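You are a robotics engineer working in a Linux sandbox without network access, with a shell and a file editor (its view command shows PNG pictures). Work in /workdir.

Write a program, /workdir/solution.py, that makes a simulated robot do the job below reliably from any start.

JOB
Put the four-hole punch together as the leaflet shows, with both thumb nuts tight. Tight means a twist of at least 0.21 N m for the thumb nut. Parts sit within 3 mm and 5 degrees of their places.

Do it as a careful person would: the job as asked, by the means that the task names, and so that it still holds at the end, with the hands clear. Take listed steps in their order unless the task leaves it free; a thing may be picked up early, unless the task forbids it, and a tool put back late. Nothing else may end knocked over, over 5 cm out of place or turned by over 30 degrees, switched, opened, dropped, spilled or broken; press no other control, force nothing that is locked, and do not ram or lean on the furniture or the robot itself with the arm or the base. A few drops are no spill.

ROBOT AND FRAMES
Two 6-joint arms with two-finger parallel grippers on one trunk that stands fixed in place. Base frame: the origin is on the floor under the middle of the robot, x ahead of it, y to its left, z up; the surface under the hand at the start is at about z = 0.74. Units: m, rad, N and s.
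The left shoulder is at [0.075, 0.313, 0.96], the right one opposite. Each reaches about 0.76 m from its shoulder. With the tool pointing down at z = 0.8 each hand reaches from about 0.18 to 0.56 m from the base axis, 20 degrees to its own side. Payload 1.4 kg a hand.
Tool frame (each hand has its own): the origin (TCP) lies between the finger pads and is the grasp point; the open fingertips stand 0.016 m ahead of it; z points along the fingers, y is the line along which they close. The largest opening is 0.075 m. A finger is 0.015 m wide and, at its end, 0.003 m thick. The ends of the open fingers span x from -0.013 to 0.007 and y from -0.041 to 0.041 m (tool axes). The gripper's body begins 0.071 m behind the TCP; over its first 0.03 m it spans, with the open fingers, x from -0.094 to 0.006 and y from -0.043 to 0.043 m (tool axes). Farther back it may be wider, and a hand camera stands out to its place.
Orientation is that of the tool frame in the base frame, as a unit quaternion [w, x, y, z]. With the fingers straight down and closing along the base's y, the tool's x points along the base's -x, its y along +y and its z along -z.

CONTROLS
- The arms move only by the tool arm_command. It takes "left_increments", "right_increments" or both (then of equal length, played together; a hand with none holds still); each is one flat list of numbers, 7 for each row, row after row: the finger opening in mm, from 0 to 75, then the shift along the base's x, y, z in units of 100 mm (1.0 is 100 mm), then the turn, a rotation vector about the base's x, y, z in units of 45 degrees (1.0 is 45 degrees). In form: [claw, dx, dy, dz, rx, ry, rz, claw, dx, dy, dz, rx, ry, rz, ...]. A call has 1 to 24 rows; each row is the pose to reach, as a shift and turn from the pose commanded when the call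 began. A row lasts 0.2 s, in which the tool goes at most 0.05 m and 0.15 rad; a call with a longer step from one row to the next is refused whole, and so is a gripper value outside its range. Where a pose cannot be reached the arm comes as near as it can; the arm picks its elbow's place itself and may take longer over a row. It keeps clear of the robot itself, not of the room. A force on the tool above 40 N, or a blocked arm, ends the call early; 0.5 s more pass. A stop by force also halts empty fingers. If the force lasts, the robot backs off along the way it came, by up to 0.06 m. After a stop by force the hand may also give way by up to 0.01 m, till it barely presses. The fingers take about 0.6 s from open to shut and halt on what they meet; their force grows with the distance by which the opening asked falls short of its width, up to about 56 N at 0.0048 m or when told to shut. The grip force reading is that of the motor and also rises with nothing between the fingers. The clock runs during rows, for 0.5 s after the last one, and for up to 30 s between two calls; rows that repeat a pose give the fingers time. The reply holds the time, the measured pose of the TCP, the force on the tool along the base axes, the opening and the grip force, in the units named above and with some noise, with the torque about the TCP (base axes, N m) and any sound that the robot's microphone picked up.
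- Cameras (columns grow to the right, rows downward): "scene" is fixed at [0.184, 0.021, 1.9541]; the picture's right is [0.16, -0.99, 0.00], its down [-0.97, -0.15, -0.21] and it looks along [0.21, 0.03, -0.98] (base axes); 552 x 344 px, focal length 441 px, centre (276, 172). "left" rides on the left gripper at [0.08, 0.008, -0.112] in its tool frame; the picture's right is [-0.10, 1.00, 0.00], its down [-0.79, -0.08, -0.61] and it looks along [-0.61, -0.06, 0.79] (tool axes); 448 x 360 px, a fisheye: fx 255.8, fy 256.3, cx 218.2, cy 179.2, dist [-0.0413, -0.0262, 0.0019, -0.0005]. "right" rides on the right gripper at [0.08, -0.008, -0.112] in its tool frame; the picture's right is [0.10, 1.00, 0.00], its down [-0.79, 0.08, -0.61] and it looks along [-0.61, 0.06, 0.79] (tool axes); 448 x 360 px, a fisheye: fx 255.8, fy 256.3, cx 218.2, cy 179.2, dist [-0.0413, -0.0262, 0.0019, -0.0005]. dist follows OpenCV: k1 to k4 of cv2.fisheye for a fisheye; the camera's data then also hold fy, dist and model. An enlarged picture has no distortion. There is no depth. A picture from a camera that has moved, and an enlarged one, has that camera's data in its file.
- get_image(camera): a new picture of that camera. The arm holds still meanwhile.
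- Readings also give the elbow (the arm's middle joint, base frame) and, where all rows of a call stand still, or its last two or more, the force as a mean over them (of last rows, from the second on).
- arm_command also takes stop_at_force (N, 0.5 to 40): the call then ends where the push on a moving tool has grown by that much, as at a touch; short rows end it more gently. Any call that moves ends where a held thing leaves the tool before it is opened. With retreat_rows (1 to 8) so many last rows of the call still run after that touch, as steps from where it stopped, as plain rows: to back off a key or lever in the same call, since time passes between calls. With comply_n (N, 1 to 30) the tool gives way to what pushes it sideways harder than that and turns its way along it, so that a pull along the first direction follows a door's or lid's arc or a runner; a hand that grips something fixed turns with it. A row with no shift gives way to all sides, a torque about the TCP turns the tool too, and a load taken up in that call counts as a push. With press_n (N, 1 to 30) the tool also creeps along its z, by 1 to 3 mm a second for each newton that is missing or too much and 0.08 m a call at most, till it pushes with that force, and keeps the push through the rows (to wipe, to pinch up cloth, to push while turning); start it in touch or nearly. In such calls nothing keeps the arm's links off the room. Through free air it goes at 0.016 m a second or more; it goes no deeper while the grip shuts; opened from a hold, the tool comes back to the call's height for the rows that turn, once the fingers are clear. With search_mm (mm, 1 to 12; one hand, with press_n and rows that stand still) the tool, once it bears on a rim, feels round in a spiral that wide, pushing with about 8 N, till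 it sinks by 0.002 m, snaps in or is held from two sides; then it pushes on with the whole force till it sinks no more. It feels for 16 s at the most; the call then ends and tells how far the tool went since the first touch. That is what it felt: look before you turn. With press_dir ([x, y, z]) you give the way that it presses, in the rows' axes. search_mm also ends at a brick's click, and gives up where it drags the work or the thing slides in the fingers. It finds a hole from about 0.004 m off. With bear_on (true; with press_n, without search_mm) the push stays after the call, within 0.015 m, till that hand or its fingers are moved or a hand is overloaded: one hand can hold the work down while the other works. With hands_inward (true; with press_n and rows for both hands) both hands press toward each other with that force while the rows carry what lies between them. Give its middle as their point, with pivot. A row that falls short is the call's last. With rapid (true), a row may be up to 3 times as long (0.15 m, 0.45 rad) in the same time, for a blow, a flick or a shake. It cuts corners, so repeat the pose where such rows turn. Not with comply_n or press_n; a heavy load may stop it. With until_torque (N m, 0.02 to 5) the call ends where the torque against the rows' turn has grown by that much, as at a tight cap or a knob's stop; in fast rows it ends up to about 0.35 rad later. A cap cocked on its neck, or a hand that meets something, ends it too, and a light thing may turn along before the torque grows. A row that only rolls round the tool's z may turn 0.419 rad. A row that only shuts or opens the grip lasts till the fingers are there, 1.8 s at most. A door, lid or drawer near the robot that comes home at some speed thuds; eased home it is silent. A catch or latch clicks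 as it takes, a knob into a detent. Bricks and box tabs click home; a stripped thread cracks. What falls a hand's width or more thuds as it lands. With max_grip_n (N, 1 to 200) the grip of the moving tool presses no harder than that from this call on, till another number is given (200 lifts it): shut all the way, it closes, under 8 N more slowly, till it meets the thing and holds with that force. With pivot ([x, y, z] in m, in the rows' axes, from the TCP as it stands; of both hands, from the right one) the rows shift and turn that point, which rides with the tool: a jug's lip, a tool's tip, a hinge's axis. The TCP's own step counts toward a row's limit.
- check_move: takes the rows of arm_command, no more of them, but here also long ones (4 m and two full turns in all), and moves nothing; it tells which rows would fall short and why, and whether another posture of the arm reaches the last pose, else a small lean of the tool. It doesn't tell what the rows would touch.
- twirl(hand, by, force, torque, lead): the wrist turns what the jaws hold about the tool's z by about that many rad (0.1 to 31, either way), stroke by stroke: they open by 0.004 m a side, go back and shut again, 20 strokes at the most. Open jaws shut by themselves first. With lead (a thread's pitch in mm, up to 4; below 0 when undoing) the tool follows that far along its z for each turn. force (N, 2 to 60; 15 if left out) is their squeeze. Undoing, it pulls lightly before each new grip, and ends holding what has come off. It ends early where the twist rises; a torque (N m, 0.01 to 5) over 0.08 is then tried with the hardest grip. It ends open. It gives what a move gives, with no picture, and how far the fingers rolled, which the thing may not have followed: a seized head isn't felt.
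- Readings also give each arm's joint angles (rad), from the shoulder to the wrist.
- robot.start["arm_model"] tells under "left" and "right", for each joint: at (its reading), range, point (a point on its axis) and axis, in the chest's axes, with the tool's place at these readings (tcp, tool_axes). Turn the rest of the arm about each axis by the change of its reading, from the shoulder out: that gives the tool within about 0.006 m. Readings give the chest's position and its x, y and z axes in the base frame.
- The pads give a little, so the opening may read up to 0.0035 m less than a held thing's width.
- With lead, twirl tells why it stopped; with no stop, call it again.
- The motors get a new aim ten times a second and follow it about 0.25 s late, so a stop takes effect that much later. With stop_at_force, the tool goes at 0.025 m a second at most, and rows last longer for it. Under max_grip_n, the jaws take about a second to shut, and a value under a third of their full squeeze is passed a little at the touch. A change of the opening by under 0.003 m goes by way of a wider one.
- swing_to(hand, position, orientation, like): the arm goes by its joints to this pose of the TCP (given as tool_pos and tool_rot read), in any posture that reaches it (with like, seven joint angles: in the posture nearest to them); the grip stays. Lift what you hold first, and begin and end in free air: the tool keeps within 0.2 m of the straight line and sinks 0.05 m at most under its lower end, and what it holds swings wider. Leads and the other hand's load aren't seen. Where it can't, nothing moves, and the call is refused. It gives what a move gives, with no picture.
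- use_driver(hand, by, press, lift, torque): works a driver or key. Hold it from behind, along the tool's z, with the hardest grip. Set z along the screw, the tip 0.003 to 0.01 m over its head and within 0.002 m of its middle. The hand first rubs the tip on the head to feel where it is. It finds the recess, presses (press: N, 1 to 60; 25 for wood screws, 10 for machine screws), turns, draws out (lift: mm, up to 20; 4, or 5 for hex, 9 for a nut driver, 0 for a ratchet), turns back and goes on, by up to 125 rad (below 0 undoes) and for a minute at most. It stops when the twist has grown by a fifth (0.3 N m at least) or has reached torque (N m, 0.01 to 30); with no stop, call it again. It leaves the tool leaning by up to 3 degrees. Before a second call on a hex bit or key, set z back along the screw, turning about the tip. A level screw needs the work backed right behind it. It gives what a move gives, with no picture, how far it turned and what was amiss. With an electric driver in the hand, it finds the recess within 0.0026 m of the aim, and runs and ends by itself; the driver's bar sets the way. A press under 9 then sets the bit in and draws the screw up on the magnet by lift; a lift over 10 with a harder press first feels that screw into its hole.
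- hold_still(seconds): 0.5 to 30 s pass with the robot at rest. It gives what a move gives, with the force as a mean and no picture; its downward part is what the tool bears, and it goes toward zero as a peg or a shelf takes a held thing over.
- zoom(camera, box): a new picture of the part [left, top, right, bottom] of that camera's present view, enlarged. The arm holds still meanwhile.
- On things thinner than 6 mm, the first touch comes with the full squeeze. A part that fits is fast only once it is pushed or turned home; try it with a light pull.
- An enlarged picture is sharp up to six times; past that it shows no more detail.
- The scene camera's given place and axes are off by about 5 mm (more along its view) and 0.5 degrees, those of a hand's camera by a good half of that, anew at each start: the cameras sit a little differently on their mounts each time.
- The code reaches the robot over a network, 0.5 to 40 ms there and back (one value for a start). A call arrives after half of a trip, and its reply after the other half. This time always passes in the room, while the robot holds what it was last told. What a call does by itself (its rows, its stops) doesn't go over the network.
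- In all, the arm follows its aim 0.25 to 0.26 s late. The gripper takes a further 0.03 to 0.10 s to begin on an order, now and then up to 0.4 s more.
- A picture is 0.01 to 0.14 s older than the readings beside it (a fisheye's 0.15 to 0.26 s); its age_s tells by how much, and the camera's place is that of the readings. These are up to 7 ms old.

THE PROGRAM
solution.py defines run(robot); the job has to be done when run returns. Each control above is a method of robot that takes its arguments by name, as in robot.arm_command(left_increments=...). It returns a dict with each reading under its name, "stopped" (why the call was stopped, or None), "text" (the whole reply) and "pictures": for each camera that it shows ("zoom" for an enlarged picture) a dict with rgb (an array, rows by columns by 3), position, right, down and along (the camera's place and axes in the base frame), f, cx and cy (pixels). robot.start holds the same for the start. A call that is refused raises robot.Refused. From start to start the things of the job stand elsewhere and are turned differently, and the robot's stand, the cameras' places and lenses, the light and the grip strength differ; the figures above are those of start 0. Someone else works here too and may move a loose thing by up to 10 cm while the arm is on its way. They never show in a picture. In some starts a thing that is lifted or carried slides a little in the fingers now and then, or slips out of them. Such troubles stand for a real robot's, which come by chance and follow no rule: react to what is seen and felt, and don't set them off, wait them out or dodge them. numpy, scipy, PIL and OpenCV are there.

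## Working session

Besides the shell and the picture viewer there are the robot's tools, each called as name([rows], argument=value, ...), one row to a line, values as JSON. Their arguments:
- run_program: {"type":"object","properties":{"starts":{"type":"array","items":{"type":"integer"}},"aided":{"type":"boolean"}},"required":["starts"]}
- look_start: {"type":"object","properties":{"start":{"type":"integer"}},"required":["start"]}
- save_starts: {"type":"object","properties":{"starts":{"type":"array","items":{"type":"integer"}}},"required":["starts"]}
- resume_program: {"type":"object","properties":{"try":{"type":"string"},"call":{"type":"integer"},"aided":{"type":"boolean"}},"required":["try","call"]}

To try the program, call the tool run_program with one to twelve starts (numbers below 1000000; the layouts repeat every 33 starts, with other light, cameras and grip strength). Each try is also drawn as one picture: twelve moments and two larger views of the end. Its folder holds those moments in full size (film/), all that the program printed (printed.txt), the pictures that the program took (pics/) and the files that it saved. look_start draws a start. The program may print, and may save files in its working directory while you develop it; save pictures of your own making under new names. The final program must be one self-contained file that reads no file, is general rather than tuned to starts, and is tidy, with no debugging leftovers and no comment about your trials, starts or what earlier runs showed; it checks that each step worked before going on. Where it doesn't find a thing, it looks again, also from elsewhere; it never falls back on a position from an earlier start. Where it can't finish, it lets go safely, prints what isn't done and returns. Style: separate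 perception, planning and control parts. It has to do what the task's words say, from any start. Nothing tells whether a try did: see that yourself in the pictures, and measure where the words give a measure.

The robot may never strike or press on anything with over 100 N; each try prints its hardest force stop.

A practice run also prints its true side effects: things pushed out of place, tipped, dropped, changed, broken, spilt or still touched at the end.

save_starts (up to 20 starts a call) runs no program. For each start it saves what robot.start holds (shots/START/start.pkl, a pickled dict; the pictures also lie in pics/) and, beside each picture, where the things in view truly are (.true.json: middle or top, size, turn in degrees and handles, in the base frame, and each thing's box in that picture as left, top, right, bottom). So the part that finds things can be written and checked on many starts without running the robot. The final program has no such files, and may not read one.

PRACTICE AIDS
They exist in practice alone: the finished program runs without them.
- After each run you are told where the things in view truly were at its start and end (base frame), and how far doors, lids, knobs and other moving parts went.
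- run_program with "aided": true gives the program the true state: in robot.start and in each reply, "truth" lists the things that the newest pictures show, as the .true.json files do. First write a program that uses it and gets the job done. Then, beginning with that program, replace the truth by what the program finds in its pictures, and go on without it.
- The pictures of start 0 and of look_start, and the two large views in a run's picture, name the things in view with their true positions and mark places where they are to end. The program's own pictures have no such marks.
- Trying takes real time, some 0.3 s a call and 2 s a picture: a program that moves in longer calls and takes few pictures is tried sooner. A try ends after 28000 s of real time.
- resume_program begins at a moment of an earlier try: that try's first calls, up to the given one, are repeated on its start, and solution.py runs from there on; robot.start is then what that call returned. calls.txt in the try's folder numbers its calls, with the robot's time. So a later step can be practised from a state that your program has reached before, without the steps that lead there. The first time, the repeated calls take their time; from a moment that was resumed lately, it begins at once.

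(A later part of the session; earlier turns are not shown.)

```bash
        tools = spun(raised(arm.goal, 15 * MM), self.seat[:3, 3], np.array([0.5, -0.5, 0]))
        tools = tools[np.isfinite(strain(arm.model, tools)) & (Relief(self.handling.scene.things).room(
            arm.model, tools, OPEN) > 4 * MM)]
        if len(tools):
            arm.rise(15 * MM)
            arm.glide(tools[0], grip=OPEN)
        return self.look_at_part()

    def push_down(self, part):
        """Push the higher end of a bar that sticks on the studs down with the shut fingers."""
        arm, lookout, heights = self.arm, self.arm.goal, self.heights(part)
        side = (-1, 1)[heights.argmax()] * np.sign(part.place[:3, 0] @ self.seat[:3, 0])
        relief = Relief(self.handling.others + [part])
        tool = pressing(arm.model, relief, carry(part.place, [80 * MM * side, 0, part.shape.boxes[0, 2, 1]]))
        if tool is not None:
            arm.travel(raised(tool, 15 * MM), relief, grip=0)
            arm.land(raised(tool, -min(heights.max(), 20 * MM) - 5 * MM), 0.03, 3.0)
            log('  pushed', twist_between(tool, arm.tool) * 1e3, arm.reading('wrist_force'))  #DBG
            arm.glide(raised(tool, 25 * MM))
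            arm.glide(lookout, grip=OPEN)

    def check(self):
        """Make sure that the part lies on its seat; a bar that sticks on the way is helped down."""
        thing = self.handling.thing
        part = self.look_at_part() or self.look_from_elsewhere()
        for _ in range(4 if self.kind in (BED, GUIDE) else 0):
            if part and self.heights(part).max() > 2.5 * MM:
                self.push_down(part)
                part = self.look_at_part() or self.look_from_elsewhere()
        if part is None:
            raise Missing(f"the {self.kind.name} isn't seen on its seat", thing)
        if self.heights(part).max() > 4.5 * MM:
            thing.place = part.place
            raise Setback(f"the {self.kind.name} isn't down on its seat")
E
cat > src/j_nuts.py <<'E'
from i_handling import *  #DBG


class Screwing(Fitting):
    """Starts a thumb nut on its stud, runs it down stroke by stroke, and tightens it."""

    LEAD = 1.25 * MM
    MOST_TURNS = 11
    WIDE = NUT.width + 16 * MM
    LIGHT_GRIP = 15
    # The joints' friction adds up to 0.1 N m to the twist that is read.
    AIMED_TWIST, LEAST_TWIST = 0.42, 0.34

    def stroke(self, tool):
        """The poses that a tool pose takes on the widest stroke about the stud, a quarter radian apart."""
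        point = self.seat[:3, 3]
        first, last = widest_stroke(self.arm.model, self.handling.relief, tool, point, self.WIDE)
        if first - last < 1.2 or angle_between(tool[:3, 2], -UP) > 0.38:
            raise Setback("the thumb nut can't be turned as it is held")
        angles = np.linspace(first, last, 2 + int((first - last) / 0.25))
        return raised(spun(tool, point, angles), (angles - first) / (2 * np.pi) * self.LEAD)

    def arrive(self):
        tool = self.stroke(self.handling.tool_for(Station(self.seat)))[0]
        self.handling.bring(raised(tool, self.clear + 20 * MM))

    def note(self, text):  #DBG
        a = self.arm; log('  nut', text, 'open %.1f' % (a.opening * 1e3), 'grip', a.reading('gripper_force'), 'moment', a.reading('moment'), 'tcp', (a.tool[:3, 3] - self.seat[:3, 3]) * 1e3, 'yaw %.1f' % np.degrees(yaw_of(a.tool)))  #DBG

    def start_thread(self):
        """Set the nut on the stud and turn it until a light pull no longer lifts it; return the stroke."""
        arm, depth = self.arm, self.step.depth
        for attempt, (farther, radius, press, drag) in enumerate(self.TRIES[:4]):
            self.line_up()
            stroke = self.stroke(self.tool())
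            tools = shift(farther * unit(self.sight_line * [1, 1, 0]) + (depth - 3 * MM) * UP) @ stroke
            arm.follow(raised(tools[:1], 9 * MM), settle=True)
            arm.land(tools[0], 0.02, 1.5)
            self.note('landed')  #DBG
            if attempt:
                arm.feel(raised(tools[0], 3 * MM), self.seat[:3, 3], 0.7 * radius, press, drag, rows=23)
                self.note('felt')  #DBG
            arm.trace(np.concatenate([line(a, b)[[4, 9]] for a, b in zip(tools, tools[1:])]), -2.0 * UP)
            self.note('turned %d' % len(tools))  #DBG
            before = arm.tool
            arm.land(raised(before, 9 * MM), 0.02)
            self.note('pulled')  #DBG
            if arm.tool[2, 3] - before[2, 3] < 3.5 * MM:
                arm.land(before)
                return raised(stroke, 2 * MM)
            arm.rise(17 * MM)
            arm.follow(raised(tools[::-1], 23 * MM))
        raise Misfit("the thumb nut doesn't take on its thread")

    def turn_back(self, tools, force):
        """Let the nut go, and grip it again at the start of a stroke."""
        arm = self.arm
        arm.release(self.WIDE)
        now = np.linalg.norm(twist_between(arm.goal, tools), axis=1).argmin()
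        arm.play(arm.aims(np.concatenate([tools[now::-1], tools[:1]])), tools[0], rapid=True)
        arm.set_grip(0, max_grip_n=force)
        if not self.handling.holding:
            raise Missing("the thumb nut has come off its stud", self.handling.thing)

    def run_down(self, tools):
        """Turn the nut through a stroke with a light grip; False if the twist rose on the way."""
        self.turn_back(tools, self.LIGHT_GRIP)
        try:
            self.arm.play(self.arm.aims(tools[1:]), tools[-1], rapid=True, until_torque=0.2)
        except Stopped:
            self.note('stopped')  #DBG
            return False
        self.note('stroke')  #DBG
        return True

    def tighten(self, tools):
        """Turn the nut in small steps with the hardest grip; True once the twist shows that it is tight."""
        arm, twists = self.arm, []
        self.turn_back(tools, arm.FULL_GRIP)
        for tool in spun(tools[0], self.seat[:3, 3], -0.04 * np.arange(1, 26)):
            arm.play([arm.aims(tool)] * 2, tool)
            twists.append(arm.reading("moment")[2])
            if twists[-1] > self.AIMED_TWIST:
                break
        log('  twists', twists); self.note('tight')  #DBG
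        return twists[-1] > self.AIMED_TWIST or np.mean(twists[-3:]) > self.LEAST_TWIST

    def fit(self):
        self.arrive()
        tools = self.start_thread()
        self.handling.thing.place, self.handling.held = self.seat, None
        strokes = int(2 * np.pi * self.MOST_TURNS / (0.24 * len(tools)))
        tight = any(not self.run_down(tools) and self.tighten(tools) for _ in range(strokes)) or self.tighten(tools)
        self.arm.release(self.WIDE)
        self.arm.rise(HOVER)
        if not tight:
            raise Unfinished("a thumb nut doesn't come tight")
E
between() { :; }
cat > src/y_job.py <<'E'
from j_nuts import *  #DBG


# =============================================================================
# The job: the leaflet's steps
# =============================================================================

class Job:
    """Works through the steps, and tries again after a setback."""

    MOST_MOVES = 10

    def __init__(self, scene):
        self.scene = scene
        self.handling = None

    def seats(self, step):
        """The free seats of a step, by their spots."""
        bar = self.scene.base.place @ shift([0, 0, 38 * MM * (step.bar is GUIDE)])
        taken = [thing.place for thing in self.scene.all(step.kind) if thing.seated]
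        seats = {spot: step.seat(bar, spot) for spot in step.spots}
        return {spot: seat for spot, seat in seats.items() if not any(np.allclose(seat, place) for place in taken)}

    def open_steps(self):
        return [step for step in STEPS if self.seats(step)]

    def choose(self, step, goals):
        """The loose part that is the easiest to bring to a goal, and its first move or stroke."""
        scene = self.scene
        planners = [Planner([arm.model for arm in scene.arms], thing, scene.besides(thing), scene.bare)
                    for thing in scene.all(step.kind) if not thing.seated]
        choices = [(planner.first_move(goals), planner.thing) for planner in planners]
        if step.kind.small and not any(move for move, _ in choices):
            choices = [(planner.raking(), planner.thing) for planner in planners]
        if not any(move for move, _ in choices):
            raise Missing(f"no {step.kind.name} is within reach", *[planner.thing for planner in planners])
        return min((choice for choice in choices if choice[0]), key=lambda choice: choice[0].cost)

    def fit(self, step, spot):
        """Fit the held part; should it slip, it may still have dropped into its seat."""
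        handling = self.handling
        fitting = (Screwing if step.kind is NUT else Fitting)(handling, step, spot)
        try:
            fitting.fit()
        except Setback:
            if handling.holding or handling.held is None or step.kind not in (BED, GUIDE, COLLAR):
                raise
            if np.linalg.norm((handling.carried.middle - fitting.seat[:3, 3])[:2]) > 15 * MM:
                raise
            handling.give_up()
        fitting.check()

    def move_one(self, step):
        """Bring one part nearer to a free seat; True if it now sits there."""
        seats = self.seats(step)
        goals = {spot: Station(seat, final=True) for spot, seat in seats.items()}
        move, thing = self.choose(step, list(goals.values()))
        arm = self.scene.clear_for(move.model)
        log('PICK', step.kind.name, arm.side, thing.middle * 1e3, 'tilt %.0f' % np.degrees(thing.tilt), 'cost %.1f' % move.cost, 'pitch %.0f' % np.degrees(np.arccos(-move.tool[2, 2])), 'rake' if isinstance(move, Stroke) else 'final' if move.station.final else 'relay')  #DBG
        self.handling = Handling(self.scene, arm, thing)
        if isinstance(move, Stroke):
            self.handling.rake(move)
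        elif not move.station.final:
            self.handling.take(move.tool)
            self.handling.put_aside(move.station)
        else:
            self.handling.take(move.tool)
            spot = next(spot for spot, goal in goals.items() if goal is move.station)
            self.fit(step, spot)
            thing.place, thing.seated = seats[spot], True
            log('SEATED', step.kind.name, spot)  #DBG
        self.handling = None
        return thing.seated

    def empty_hand(self):
        if self.handling:
            self.handling.give_up()
            self.handling = None

    def recover(self, setback):
        """Empty the hand after a setback, and look for what has gone."""
        self.empty_hand()
        if isinstance(setback, Misfit):
            self.scene.find_punch()
        if isinstance(setback, Missing):
            self.scene.search(self.open_steps()[0].kind, setback.args[1:])

    def assemble(self):
        setback, moves = None, 0
        while self.open_steps():
            try:
                if setback:
                    self.recover(setback)
                setback = None
                moves = 0 if self.move_one(self.open_steps()[0]) else moves + 1
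            except Setback as trouble:
                log('SETBACK', trouble.args[0])  #DBG
                setback, moves = trouble, moves + 1
            if moves > self.MOST_MOVES:
                raise Unfinished(setback.args[0] if setback else "a part can't be brought to its seat")

    def stand_clear(self):
        """Put down whatever is held, and take both hands away from the punch."""
        for action in [self.empty_hand] * 2 + [lambda arm=arm: arm.park(Relief(self.scene.things))
                                               for arm in self.scene.arms]:
            try:
                action()
            except (Setback, Unfinished) as trouble:
                print(f"While standing clear: {trouble.args[0]}.")
E
cat > src/z_run.py <<'E'
def run(robot):
    scene = Scene([Arm(robot, side) for side in ("left", "right")])
    robot, scene = begin(robot); log('start', which_start(robot) if robot.truth else '?')  #DBG
    job = Job(scene)
    try:
        scene.survey()
        checkpoint('survey', scene)  #DBG
        job.assemble()
    except (Setback, Unfinished) as trouble:
        log('FAILED', trouble.args[0])  #DBG
        left = ", ".join(step.kind.name for step in (job.open_steps() if scene.all(BASE) else STEPS))
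        print(f"Not finished: {trouble.args[0]}. Still to be fitted: {left}.")
    else:
        print("The punch is put together, and both thumb nuts are tight.")
    job.stand_clear()
    log('END', 'peak', peak()); checkpoint('end', scene)  #DBG
E
cat > /tmp/e2.py <<'E'
import sys; sys.path.insert(0,'/workdir/dev'); from ed import *
sub('h_scene.py','''        self.bare = None
''','''        self.bare = None
        self.vacated = []
''')
sub('h_scene.py','''    def first_shots(''','''    @property
    def punch(self):
        return [self.base] + [thing for thing in self.things if thing.seated]

    def doubts(self, thing):
        """How often a part has been missed at a thing's place."""
        return sum(np.linalg.norm((point - thing.middle)[:2]) < 12 * MM for point in self.vacated)

    def searchable(self):
        """A mask of the table top and a little more, without the places where parts were missed again and again."""
        chart = Chart(2 * MM)
        mask = cv2.dilate(np.uint8(self.bare), chart.disc(16 * MM))
        for point in self.vacated:
            if sum(np.linalg.norm((other - point)[:2]) < 12 * MM for other in self.vacated) > 2:
                cv2.circle(mask, chart.pixels(point).astype(int).tolist(), 8, 0, -1)
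        return mask > 0

    def first_shots(''')
sub('h_scene.py','{kind: kind.count for kind in SMALL_PARTS})','self.missing(), self.searchable())')
sub('h_scene.py','''        self.things += find_racks(''','''        if not self.all(BASE):
            raise Unfinished("the base isn't seen")
        self.things += find_racks(''')
between('h_scene.py','    def search(self',None,'''    def arms_nearest(self, thing):
        return sorted(self.arms, key=lambda arm: -arm.outward * thing.middle[1])

    def search(self, kind, gone):
        """Forget the parts that have gone, and look for all that are missing until those of a kind turn up."""
        gone, shots = [thing for thing in gone if thing in self.things], []
        self.vacated += [thing.middle for thing in gone]
        kinds = {kind} | {thing.kind for thing in gone}
        for arm in self.arms_nearest((gone or [self.base])[0]):
            shots += self.look_round(arm)
            self.things = self.besides(*gone)
            keep('search', shots, things=[(t.kind.name, t.place, t.seated) for t in self.things]); DBG['n'] += 1; before = list(self.things)  #DBG
            for bar in BARS:
                if bar in self.missing():
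                    self.things += filter(None, [find_bar(shots, bar, self.things, self.searchable())])
            self.things += find_small_parts(shots, self.things, self.missing(), self.searchable())
            for t in self.besides(*before): log('found', t.kind.name, t.middle * 1e3, 'tilt %.0f' % np.degrees(t.tilt), truth_near(t))  #DBG
            if not kinds & set(self.missing()):
                return

    def find_punch(self):
        """Look where the punch stands now."""
        punch, shots = self.punch, []
        for arm in self.arms_nearest(self.base):
            shots += self.look_round(arm)
            keep('punch', shots, things=[(t.kind.name, t.place, t.seated) for t in self.things]); DBG['n'] += 1  #DBG
            motion = find_punch(shots, punch, self.besides(*punch), self.searchable())
            if motion is not None:
                for thing in punch:
                    thing.place = motion @ thing.place
                return
''')
E
python3 /tmp/e2.py
python3 - <<'E'
s=open('/workdir/dev/dbg.py').read()
a=s.index("            extra = [l for l in"); b=s.index("            if extra: log")
s=s[:a]+"            extra = [l for l in r.get('text', '').split('\\n') if k not in ('zoom', 'get_image') and not l.startswith(('left_', 'right_', 'time', 'chest')) and l.strip()]\n"+s[b:]
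open('/workdir/dev/dbg.py','w').write(s)
s=open('/workdir/dev/small.py').read().replace("{k:k.count for k in SMALL_PARTS})","{k:k.count for k in SMALL_PARTS},cv2.dilate(np.uint8(bare_table(S)),Chart(.002).disc(.016))>0)")
open('/workdir/dev/small.py','w').write(s)
s=open('/workdir/dev/plan.py').read().replace("tool=setting_down(m.model,P.relief,held,m.station)","c,tool=setting_down(m.model,P.relief,held,m.station); tool=tool if np.isfinite(c) else None")
s=s.replace("                if not m: print(","                k=None if m or not kind.small else P.raking()\n                if k: print('  RAKE',kind.name,t.middle*1e3,k.way*1e3,'cost %.1f'%k.cost,desc(k.model,models,k.tool),'%.1fs'%(time.time()-t0)); t.place=shift(.04*unit(k.way))@t.place; continue\n                if not m: print(")
open('/workdir/dev/plan.py','w').write(s)
s=open('/workdir/dev/fake.py').read(); i=s.index("    for step in STEPS: job")
s=s[:i]+"    Screwing.AIMED_TWIST=-1; Screwing.MOST_TURNS=2\n    job.assemble(); job.stand_clear(); print(DBG['t'],DBG['calls'],time.process_time())\n"
s=s.replace("        if speed==.02 and not press: return\n","        f=sys._getframe(1); n=f.f_code.co_name\n        if n=='start_thread' and speed==.02 and not press: return\n        if n=='sound': goal=f.f_locals['touch']\n        if n=='sink' and f.f_locals['self'].kind is PIN: goal=raised(goal,.005)\n")
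open('/workdir/dev/fake.py','w').write(s)
E
export OMP_NUM_THREADS=1; (python3 dev/fake.py 2>&1 | tail -8; grep -c . /tmp/w/log.txt; grep "SETBACK\|DESYNC" /tmp/w/log.txt | head -5 | cut -c1-200) & (WDIR=/tmp/w2; mkdir -p $WDIR; WDIR=$WDIR python3 dev/small.py 0 1 2 7 10 12 13 16 18 2>&1 | cut -c1-150 | grep -v "tilt [0-5] " | tail -32); wait
```

```text
758.3000000000008 586 16.191517765
276
0 leaflet True 2.0 27.4s {'die': 4, 'collar': 2, 'thumb nut': 2, 'spring': 4, 'pin': 4}
     pin [ 560. -395.  750.] tilt 73 err [-1.5 -0.9  0.4] 73
     pin [ 482. -279.  755.] tilt 57 err [ 0.7 -1.8  0.4] 60
     pin [ 662. -398.  764.] tilt 180 err [ 0.2 -0.3 -0.1] 180
Traceback (most recent call last):
  File "/workdir/dev/small.py", line 24, in <module>
    for s in map(int,sys.argv[1:]): small(s)
                                    ~~~~~^^^
  File "/workdir/dev/small.py", line 4, in small
    t0=time.time(); arms,S,T,things,fing=cal(s); log('==== start',s); trunk=Thing(TRUNK,on_table(0,0,0))
                                         ~~~^^^
  File "/workdir/dev/mos.py", line 3, in cal
    arms,shots,fing,T=load(s); E,B=pickle.load(open(f'/tmp/w/cal{s}.pkl','rb'))
                      ~~~~^^^
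  File "/workdir/dev/surv.py", line 5, in load
    D=pickle.load(open(f'/workdir/runs/{run}_start{s}/dbg/survey.pkl','rb')); r=FakeRobot(D['start'])
                  ~~~~^^^^^^^^^^^^^^^^^^^^^^^^^^^^^^^^^^^^^^^^^^^^^^^^^^^^^
FileNotFoundError: [Errno 2] No such file or directory: '/workdir/runs/018_start1/dbg/survey.pkl'
```

```bash
cd /workdir && ls && ls src dev && wc -l src/*.py && ls runs | tail -20
```

```text
build.py
dev
exp
pics
runs
shots
solution.py
src
start0
dev:
__pycache__
boot.py
boot2.py
cal1.py
cal2.py
cal3.py
cal4.py
cal5.py
calv.py
close.py
dbg.py
ed.py
err1.py
err2.py
err3.py
fake.py
feelsim.py
fing.py
fit0.py
gam.py
kin.py
lib.py
meas.py
meas2.py
miss.py
mos.py
par.sh
pfit.py
plan.py
plot.py
shapefit.py
sheet.py
small.py
starts.json
surv.py
trunk.py
truth.py
vis0.py

src:
a_geometry.py
b_shapes.py
c_vision.py
d_calib.py
e_scene.py
e_vclose.py
f_plan.py
g_arm.py
h_scene.py
i_handling.py
j_nuts.py
y_job.py
z_run.py
   190 src/a_geometry.py
   280 src/b_shapes.py
   307 src/c_vision.py
   154 src/d_calib.py
   477 src/e_scene.py
    64 src/e_vclose.py
   304 src/f_plan.py
   225 src/g_arm.py
   139 src/h_scene.py
   414 src/i_handling.py
    97 src/j_nuts.py
   109 src/y_job.py
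    16 src/z_run.py
  2776 total
021_start18
021_start2
022_start7
023_start7
024_start7
025_start7
026_start7
028_start7
029_start1
029_start11
029_start12
029_start14
029_start2
029_start3
029_start4
029_start5
029_start6
029_start7
029_start8
029_start9
```

```bash
cd /workdir && cat src/i_handling.py
```

```text
from h_scene import *  #DBG


# =============================================================================
# The job: taking a part up and fitting it
# =============================================================================

@dataclass(frozen=True)
class Step:
    """A step of the leaflet: where along the base its parts go, and how high their lower faces then lie.

    A part first meets its seat at the depth above that, and is lined up by the bar of the given kind.
    Where the seat is shallow, the part first touches a face beside it: so far along and across the bar, so high.
    """

    kind: Kind
    spots: tuple
    level: float
    depth: float
    bar: Kind
    beside: tuple = ()

    def seat(self, bar, spot):
        """A seat's pose, given the pose of the bar."""
        return bar @ shift([spot * MM, 0, self.level - (38 * MM if self.bar is GUIDE else 0)])


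STEPS = (Step(DIE, HOLES, 9 * MM, 7 * MM, BASE, (13, 0, 7)),
         Step(BED, (0,), 16 * MM, 49 * MM, BASE),
         Step(COLLAR, STUDS, 26 * MM, 39 * MM, BASE),
         Step(GUIDE, (0,), 38 * MM, 27 * MM, BASE),
         Step(NUT, STUDS, 54 * MM, 11 * MM, BASE),
         Step(SPRING, HOLES, 51 * MM, 3 * MM, GUIDE, (11, 0, 3)),
         Step(PIN, HOLES, 40 * MM, 11 * MM, GUIDE, (21, 0, 14)),
         Step(HANDLE, (0,), 83 * MM, 6 * MM, GUIDE, (0, 7, 6)))


class Missing(Setback):
    """A part isn't where it was thought to be."""


class Misfit(Setback):
    """The punch isn't where it was thought to be, or doesn't take a part."""


class Handling:
    """One arm's dealings with one part, from taking it up to letting it go."""

    def __init__(self, scene, arm, thing):
        self.scene, self.arm, self.thing, self.kind = scene, arm, thing, thing.kind
        self.others = scene.besides(thing)
        self.relief = Relief(self.others)
        self.held = None

    @property
    def carried(self):
        """The held part where it now is."""
        return Thing(self.kind, self.arm.tool @ self.held.place)

    @property
    def holding(self):
        return self.arm.grip == 0 and -6 * MM < self.arm.opening - self.kind.width < 1.5 * MM

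    def opening_at(self, tool):
        return opening_for(self.arm.model, self.relief, tool, self.kind)

    def approach(self, tool):
        """Look at the part on the way down to a tool pose, and return that pose for where the part truly is."""
        arm, thing = self.arm, self.thing
        width = 75 * MM if self.kind.small else 0.4
        arm.travel(raised(tool, 0.1), Relief(self.scene.things), grip=OPEN)
        shots = [arm.look(thing.middle, width)]
        hover = next(height for height in np.arange(HOVER, 0.11, 0.01) if height > 0.09 or Relief(
            self.scene.things).room(arm.model, raised(tool, height)[None], OPEN)[0] > 2 * MM)
        arm.glide(raised(tool, hover), 0.12)
        shots.append(arm.look(thing.middle, width))
        keep('pre', shots, kind=self.kind.name, place=thing.place)  #DBG
        place = (small_part_closely if self.kind.small else bar_closely)(views_of(shots), thing, self.others)
        show('pre', views_of(shots), [Thing(self.kind, thing.place if place is None else place)])  #DBG
        if place is None:
            if not self.scene.doubts(thing):
                raise Missing(f"the {self.kind.name} has gone from its place", thing)
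            return tool
        motion = place @ inverse(thing.place)
        log(' delta', twist_between(thing.place, place) * 1e3, truth_near(Thing(self.kind, place)))  #DBG
        thing.place = place
        if np.linalg.norm(turn_vector(motion)) > 0.2:
            raise Setback(f"the {self.kind.name} lies differently")
        return motion @ tool

    def take(self, tool):
        """Grip the part and lift it."""
        arm = self.arm
        opening = self.opening_at(tool)
        tool = self.approach(tool)
        arm.glide(raised(tool, 25 * MM), settle=True, grip=opening)
        arm.land(tool, 0.05)
        arm.set_grip(0)
        log(' closed', arm.opening, arm.reading('gripper_force'), 'miss', twist_between(arm.tool, tool) * 1e3)  #DBG
        if not self.holding:
            raise Missing(f"the fingers missed the {self.kind.name}", self.thing)
        self.held = Thing(self.kind, inverse(arm.tool) @ self.thing.place)
        self.held.place[1, 3] -= self.held.bulk[1]
        arm.burden = self.kind.weight
        arm.rise(30 * MM)
        self.look_in_hand()

    def rake(self, stroke):
        """Draw the part along with the shut fingertips."""
        arm = self.arm
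        tool = self.approach(stroke.tool)
        arm.set_grip(0)
        arm.glide(raised(tool, 20 * MM), settle=True)
        arm.land(tool)
        arm.land(shift(stroke.way) @ tool, 0.03)
        log(' raked', stroke.way * 1e3, twist_between(arm.goal, arm.tool) * 1e3, arm.reading('wrist_force'))  #DBG
        self.thing.place = shift(40 * MM * unit(stroke.way)) @ self.thing.place
        arm.land(raised(shift(-6 * MM * unit(stroke.way)) @ arm.goal, 12 * MM))
        arm.rise(HOVER)

    def look_in_hand(self):
        """See how the part sits in the fingers."""
        if not self.holding:
            raise Setback(f"the {self.kind.name} has slipped from the fingers")
        width = 2.2 * max(self.kind.width, 0.6 * self.kind.shape.height) + 10 * MM if self.kind.small else 0.3
        shot = self.arm.look(self.carried.middle, width)
        keep('held', [shot], kind=self.kind.name, place=self.held.place)  #DBG
        fit = pose_in_hand(shot, self.held)
        log(' held', self.held.middle * 1e3, twist_between(self.held.place, fit.place) * 1e3, '%.2f' % fit.share, truth_near(Thing(self.kind, shot.tool @ fit.place)))  #DBG
        if fit.share > 0.4:
            self.held.place = fit.place

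    def tool_for(self, station):
        cost, tool = setting_down(self.arm.model, self.relief, self.held, station)
        if np.isinf(cost):
            raise Setback(f"the {self.kind.name} can't be put down as it is held")
        return tool

    def bring(self, tool):
        """Carry the part to a tool pose."""
        self.arm.travel(tool, self.relief, self.held, settle=not self.kind.small)
        if not self.kind.small:
            self.arm.balance()

    def let_go(self):
        self.thing.place, self.held = self.carried.place, None
        self.arm.release(self.opening_at(self.arm.goal))
        self.arm.rise(HOVER)

    def put_aside(self, station):
        """Set the part down on the table."""
        self.bring(raised(self.tool_for(station), 25 * MM))
        self.look_in_hand()
        tool = self.tool_for(station)
        self.arm.glide(raised(tool, 8 * MM), settle=self.kind is PIN)
        self.arm.land(raised(tool, -3 * MM), 0.025, 1.0)
        self.let_go()
        self.thing.place = min(station.place @ symmetries(self.kind),
                               key=lambda place: np.linalg.norm(twist_between(place, self.thing.place)))

    def give_up(self):
        """Put the part on the table if it is still held, and lift the empty hand."""
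        arm = self.arm
        if self.held and self.holding:
            arm.rise(max(0, TABLE + 95 * MM - self.carried.corners[:, 2].min()), 0.04)
            self.look_in_hand()
            station = Planner([arm.model], self.thing, self.others, self.scene.bare).way_out(arm.model, self.held)
            if station is None:
                raise Unfinished(f"there is no room to put the {self.kind.name} down")
            self.put_aside(station)
            return
        if self.held:
            log(' lost at', self.carried.middle * 1e3, 'from', self.thing.middle * 1e3, 'opening', arm.opening)  #DBG
            self.thing.place, self.held = resting(self.carried, self.others), None
        arm.release(min(OPEN, max(arm.grip, self.kind.width + 8 * MM)))
        arm.rise(max(0, TABLE + 0.13 - arm.goal[2, 3]))


class Fitting:
    """Brings a held part onto its seat."""

    # For each try: by how much the aim lies farther from the camera, and the radius, push and drag of the rubbing.
    TRIES = ((0, 5 * MM, 3.0, 1.5), (2 * MM, 6 * MM, 3.5, 2.2), (-2 * MM, 4 * MM, 3.0, 0.8),
             (-3 * MM, 8 * MM, 3.5, 2.0), (3 * MM, 7 * MM, 4.5, 3.5))
    PLAY = 1.5 * MM

    def __init__(self, handling, step, spot):
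        self.handling, self.step, self.spot = handling, step, spot
        self.arm, self.kind = handling.arm, handling.kind
        bar = handling.scene.all(step.bar)[0]
        snug = DIE if step.bar is BASE else PIN
        marks = [thing for thing in handling.others if thing.seated and thing.kind is snug]
        offsets = [carry(inverse(bar.place), mark.place[:3, 3]) for mark in marks]
        self.bar = Thing(replace(bar.kind, shape=bar.shape.with_copies(snug.shape, offsets)), bar.place)
        self.punch = [thing for thing in handling.scene.punch if thing not in marks + [bar]]

    @property
    def seat(self):
        return self.step.seat(self.bar.place, self.spot)

    @property
    def clear(self):
        """The height over the seat at which the part is clear of everything."""
        return 37 * MM if self.kind is PIN else self.step.depth

    @property
    def sight_line(self):
        return unit(self.seat[:3, 3] - (self.arm.goal @ self.arm.model.mount)[:3, 3])

    def look_at_bar(self, point, width, reach, hiding):
        """See where the bar that carries the seat lies from here."""
        shot = self.arm.look(point, width)
        spread = [0.005, 0.005, 1.5 * reach, reach, reach, 0.002]
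        keep('ref', [shot], kind=self.kind.name, place=self.bar.place, hiding=[(t.kind.name, t.place) for t in hiding])  #DBG
        fit = locate(shot.views(), self.bar.shape, self.bar.place, spread, reach, self.punch + hiding)
        show('ref', shot.views(), [Thing(self.bar.kind, fit.place)] + self.punch + hiding, '%.2f' % fit.share)  #DBG
        log(' ref %.2f %.0f' % (fit.share, fit.length * 1e3), twist_between(self.seat, self.step.seat(fit.place, self.spot)) * 1e3, 'sd', np.sqrt(np.diag(np.linalg.inv(fit.information + np.diag(1 / np.square(spread))))) * 1e3)  #DBG
        if fit.share > 0.45:
            self.bar.place = fit.place
        return shot, fit.share > 0.45

    def find_bar(self, point, width):
        """Look for the bar with the part in hand, more widely if need be."""
        hiding = [self.handling.carried]
        if not any(self.look_at_bar(point, scale * width, scale * 7 * MM, hiding)[1] for scale in (1, 2)):
            raise Misfit("the punch isn't seen")

    def seated_pose(self, now):
        """The part's pose on its seat that takes the least turn from a present one."""
        if not self.kind.small:
            return min(self.seat @ symmetries(self.kind), key=lambda place: np.abs(twist_between(place, now)).sum())
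        flipped = now[2, 2] < 0
        upright = rotation_onto(now[:3, 2], -UP if flipped else UP) @ now[:3, :3]
        return pose(upright, self.seat[:3, 3] + flipped * self.kind.shape.height * UP)

    def tool(self):
        """The tool pose that puts the part on its seat."""
        held = self.handling.held.place
        return self.seated_pose(self.arm.goal @ held) @ inverse(held)

    def heights(self, part):
        """How far the part's two ends are above its seat, in the order of the studs."""
        ends = part.shape.middle + np.outer(STUDS, [not self.kind.small, 0, 0]) * MM
        ends = carry(inverse(self.seat) @ part.place, ends)
        return ends[ends[:, 0].argsort(), 2] - part.shape.middle[2]

    def gaps(self):
        """How far the held part's ends still are above its seat; a bar may have swung in the fingers."""
        if not (self.kind.small and self.handling.holding):
            self.handling.look_in_hand()
        log('  gap', self.heights(self.handling.carried) * 1e3, rel(self.arm, self.tool(), self.handling.held), self.arm.reading('wrist_force'))  #DBG
        return self.heights(self.handling.carried)

    def to_one_side(self, tool, along, across):
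        """A tool pose shifted along and across the bar, to the side with more room; inward if both have it."""
        ways = np.outer([-1, 1] if self.spot > 0 else [1, -1], self.seat[:3, :2] @ [along, across])
        return roomiest(self.arm.model, self.handling.relief, shift(ways) @ tool, self.handling.held)

    def arrive(self):
        """Bring the part over its seat; a bar, which would hide it, stops beside it first."""
        handling, seat = self.handling, self.seat
        hover = raised(handling.tool_for(Station(seat)), self.clear + 20 * MM)
        if self.kind.small:
            handling.bring(hover)
            return
        aside = self.to_one_side(hover, 0, 0.1)
        handling.bring(aside)
        self.find_bar(seat[:3, 3] + 0.1 * (aside - hover)[:3, 3], 0.3)
        self.arm.glide(raised(self.tool(), self.clear + 15 * MM), 0.12)

    def line_up(self):
        self.handling.look_in_hand()
        point = self.seat[:3, 3] + self.step.depth * UP
        if self.kind.small:
            self.find_bar(point, 0.16)
        elif self.kind is GUIDE:
            self.look_at_bar(point, 0.3, 1.5 * MM, [self.handling.carried])

    def sound(self):
        """Touch the face beside the seat with the part, and put the seat where that shows it to be.

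        A single picture errs mostly along its line of sight, so the seat moves partly along that.
        """
        arm, (along, across, height) = self.arm, np.multiply(self.step.beside, MM)
        touch = self.to_one_side(raised(self.tool(), height), along, across)
        above = max(self.clear, height) - height + 9 * MM
        arm.follow(np.concatenate([line(arm.goal, raised(touch, above)),
                                   line(raised(touch, above), raised(touch, 8 * MM))]), 0.08)
        for beyond in (6 * MM, 11 * MM):
            arm.land(raised(touch, -beyond), 0.025)
            misses = self.gaps() - height
            if misses.mean() > 3.5 * MM - beyond:
                break
        else:
            raise Misfit(f"the {self.kind.name} finds nothing beside its seat")
        arm.glide(raised(touch, misses.mean() + above))
        ray = self.sight_line
        slide = (misses.mean() + self.PLAY) * ray[2] / (ray[2] ** 2 + 0.4) * ray[:2] * self.kind.small
        log('  sound', misses * 1e3, 'ray', ray * 100, 'slide', slide * 1e3)  #DBG
        lean = -np.diff(misses)[0] / np.ptp(STUDS) / MM * self.seat[:3, 1]
        self.bar.place = twisted(self.seat, np.r_[lean, slide, misses.mean()]) @ inverse(self.seat) @ self.bar.place

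    def below(self, height):
        """The tool pose straight under or over the present one that has the part so high over its seat."""
        tool, held = self.tool(), self.handling.held
        drift = self.handling.carried.middle - carry(tool @ held.place, held.shape.middle)
        return shift(np.r_[drift[:2], height]) @ tool

    def sink(self):
        """Follow the part down for as long as it goes, and stays level; return the height of its upper end."""
        gaps = self.gaps()
        while gaps.min() > 2 * MM and np.ptp(gaps) < 14 * MM and gaps.max() < self.step.depth - 4 * MM:
            goal, before = self.below(max(gaps.mean() - 18 * MM, -5 * MM if self.kind is PIN else -3 * MM)), gaps
            if self.kind.small:
                self.arm.land(goal, 0.04, 1.0)
            else:
                self.arm.wiggle(goal, 0.5)
            gaps = self.gaps()
            if before.max() - gaps.max() < 3 * MM:
                break
        return gaps.max()

    def find_way_in(self, farther, radius, press, drag):
        """Lower the part, and rub it about if it doesn't drop in at once; True once it is in its seat."""
        arm, depth = self.arm, self.step.depth
        inside = depth - min(8 * MM, depth / 2)
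        home = shift(farther * unit(self.sight_line * [1, 1, 0])) @ self.tool()
        arm.glide(raised(home, self.clear + 6 * MM), settle=True)
        log('  settled', rel(arm, self.tool(), self.handling.held))  #DBG
        if self.clear > depth:
            arm.land(raised(home, self.clear - 7 * MM), 0.02)
            if self.gaps().max() > self.clear - 3.5 * MM:
                return False
        arm.land(raised(home, depth - 7 * MM), 0.025, 0.5)
        top = self.sink()
        if top > inside:
            touch = raised(home, depth if self.step.beside else np.clip(top, depth - 6 * MM, depth + 6 * MM))
            arm.feel(touch, self.handling.carried.middle, radius, press, drag, 0 if self.kind.small else 0.03)
            arm.land(self.below(min(top, depth + 6 * MM) - 7 * MM), 0.02, 0.5)
            top = self.sink()
        if self.kind is PIN and top < -4 * MM:
            spring = min(self.handling.scene.all(SPRING), key=lambda t: np.linalg.norm(t.middle - self.seat[:3, 3]))
            raise Missing("a spring has gone from its seat", spring)
        return top < inside

    def fit(self):
        self.arrive()
        for way in self.TRIES:
            self.line_up()
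            if self.step.beside:
                self.sound()
            if self.find_way_in(*way):
                self.handling.let_go()
                return
            self.arm.glide(self.below(self.clear + 20 * MM))
        raise Misfit(f"the {self.kind.name} doesn't go into its seat")

    def look_at_part(self):
        """The part as it lies after it was let go; None if it isn't seen near its seat."""
        seat = self.seated_pose(self.handling.thing.place)
        part = Thing(self.kind, seat)
        shot, _ = self.look_at_bar(part.middle, 0.13 if self.kind.small else 0.35, 3 * MM, [part])
        views, others, seat = shot.views(), self.punch + [self.bar], self.seated_pose(seat)
        keep('done', [shot], kind=self.kind.name, place=seat, bar=self.bar.place)  #DBG
        if self.kind.small:
            fit = locate(views, part.shape, seat, [0.03] * 3 + [0.003, 0.003, 0.0005], 4 * MM, others)
        else:
            ends = grid(*[np.arange(0, self.step.depth + 4 * MM, 2.5 * MM)] * 2)
            twists = np.c_[np.outer(-np.diff(ends) / np.ptp(STUDS) / MM, self.seat[:3, 1]), np.outer(ends.mean(1), UP)]
            scores = edge_scores(views, part.shape, seat, twists, 2 * MM, others)
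            fits = [refine(views, part.shape, twisted(seat, twist), [0.03] * 3 + [0.002, 0.002, 0.003], 2 * MM, others)
                    for twist in twists[np.r_[0, np.argsort(-scores)[:3]]]]
            fit = max(fits, key=lambda fit: fit.share)
        show('done', views, [Thing(self.kind, fit.place)], '%.2f' % fit.share)  #DBG
        log(' done %.2f' % fit.share, twist_between(seat, fit.place) * 1e3, self.heights(Thing(self.kind, fit.place)) * 1e3, truth_near(Thing(self.kind, fit.place)))  #DBG
        return Thing(self.kind, fit.place) if fit.share > (0.3 if self.kind.small else 0.5) else None

    def look_from_elsewhere(self):
        """Turn the hand a little about the seat, and look at the part again."""
        arm = self.arm
        tools = spun(raised(arm.goal, 15 * MM), self.seat[:3, 3], np.array([0.5, -0.5, 0]))
        tools = tools[np.isfinite(strain(arm.model, tools)) & (Relief(self.handling.scene.things).room(
            arm.model, tools, OPEN) > 4 * MM)]
        if len(tools):
            arm.rise(15 * MM)
            arm.glide(tools[0], grip=OPEN)
        return self.look_at_part()

    def push_down(self, part):
        """Push the higher end of a bar that sticks on the studs down with the shut fingers."""
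        arm, lookout, heights = self.arm, self.arm.goal, self.heights(part)
        side = (-1, 1)[heights.argmax()] * np.sign(part.place[:3, 0] @ self.seat[:3, 0])
        relief = Relief(self.handling.others + [part])
        tool = pressing(arm.model, relief, carry(part.place, [80 * MM * side, 0, part.shape.boxes[0, 2, 1]]))
        if tool is not None:
            arm.travel(raised(tool, 15 * MM), relief, grip=0)
            arm.land(raised(tool, -min(heights.max(), 20 * MM) - 5 * MM), 0.03, 3.0)
            log('  pushed', twist_between(tool, arm.tool) * 1e3, arm.reading('wrist_force'))  #DBG
            arm.glide(raised(tool, 25 * MM))
            arm.glide(lookout, grip=OPEN)

    def check(self):
        """Make sure that the part lies on its seat; a bar that sticks on the way is helped down."""
        thing = self.handling.thing
        part = self.look_at_part() or self.look_from_elsewhere()
        for _ in range(4 if self.kind in (BED, GUIDE) else 0):
            if part and self.heights(part).max() > 2.5 * MM:
                self.push_down(part)
                part = self.look_at_part() or self.look_from_elsewhere()
        if part is None:
            raise Missing(f"the {self.kind.name} isn't seen on its seat", thing)
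        if self.heights(part).max() > 4.5 * MM:
            thing.place = part.place
            raise Setback(f"the {self.kind.name} isn't down on its seat")
```

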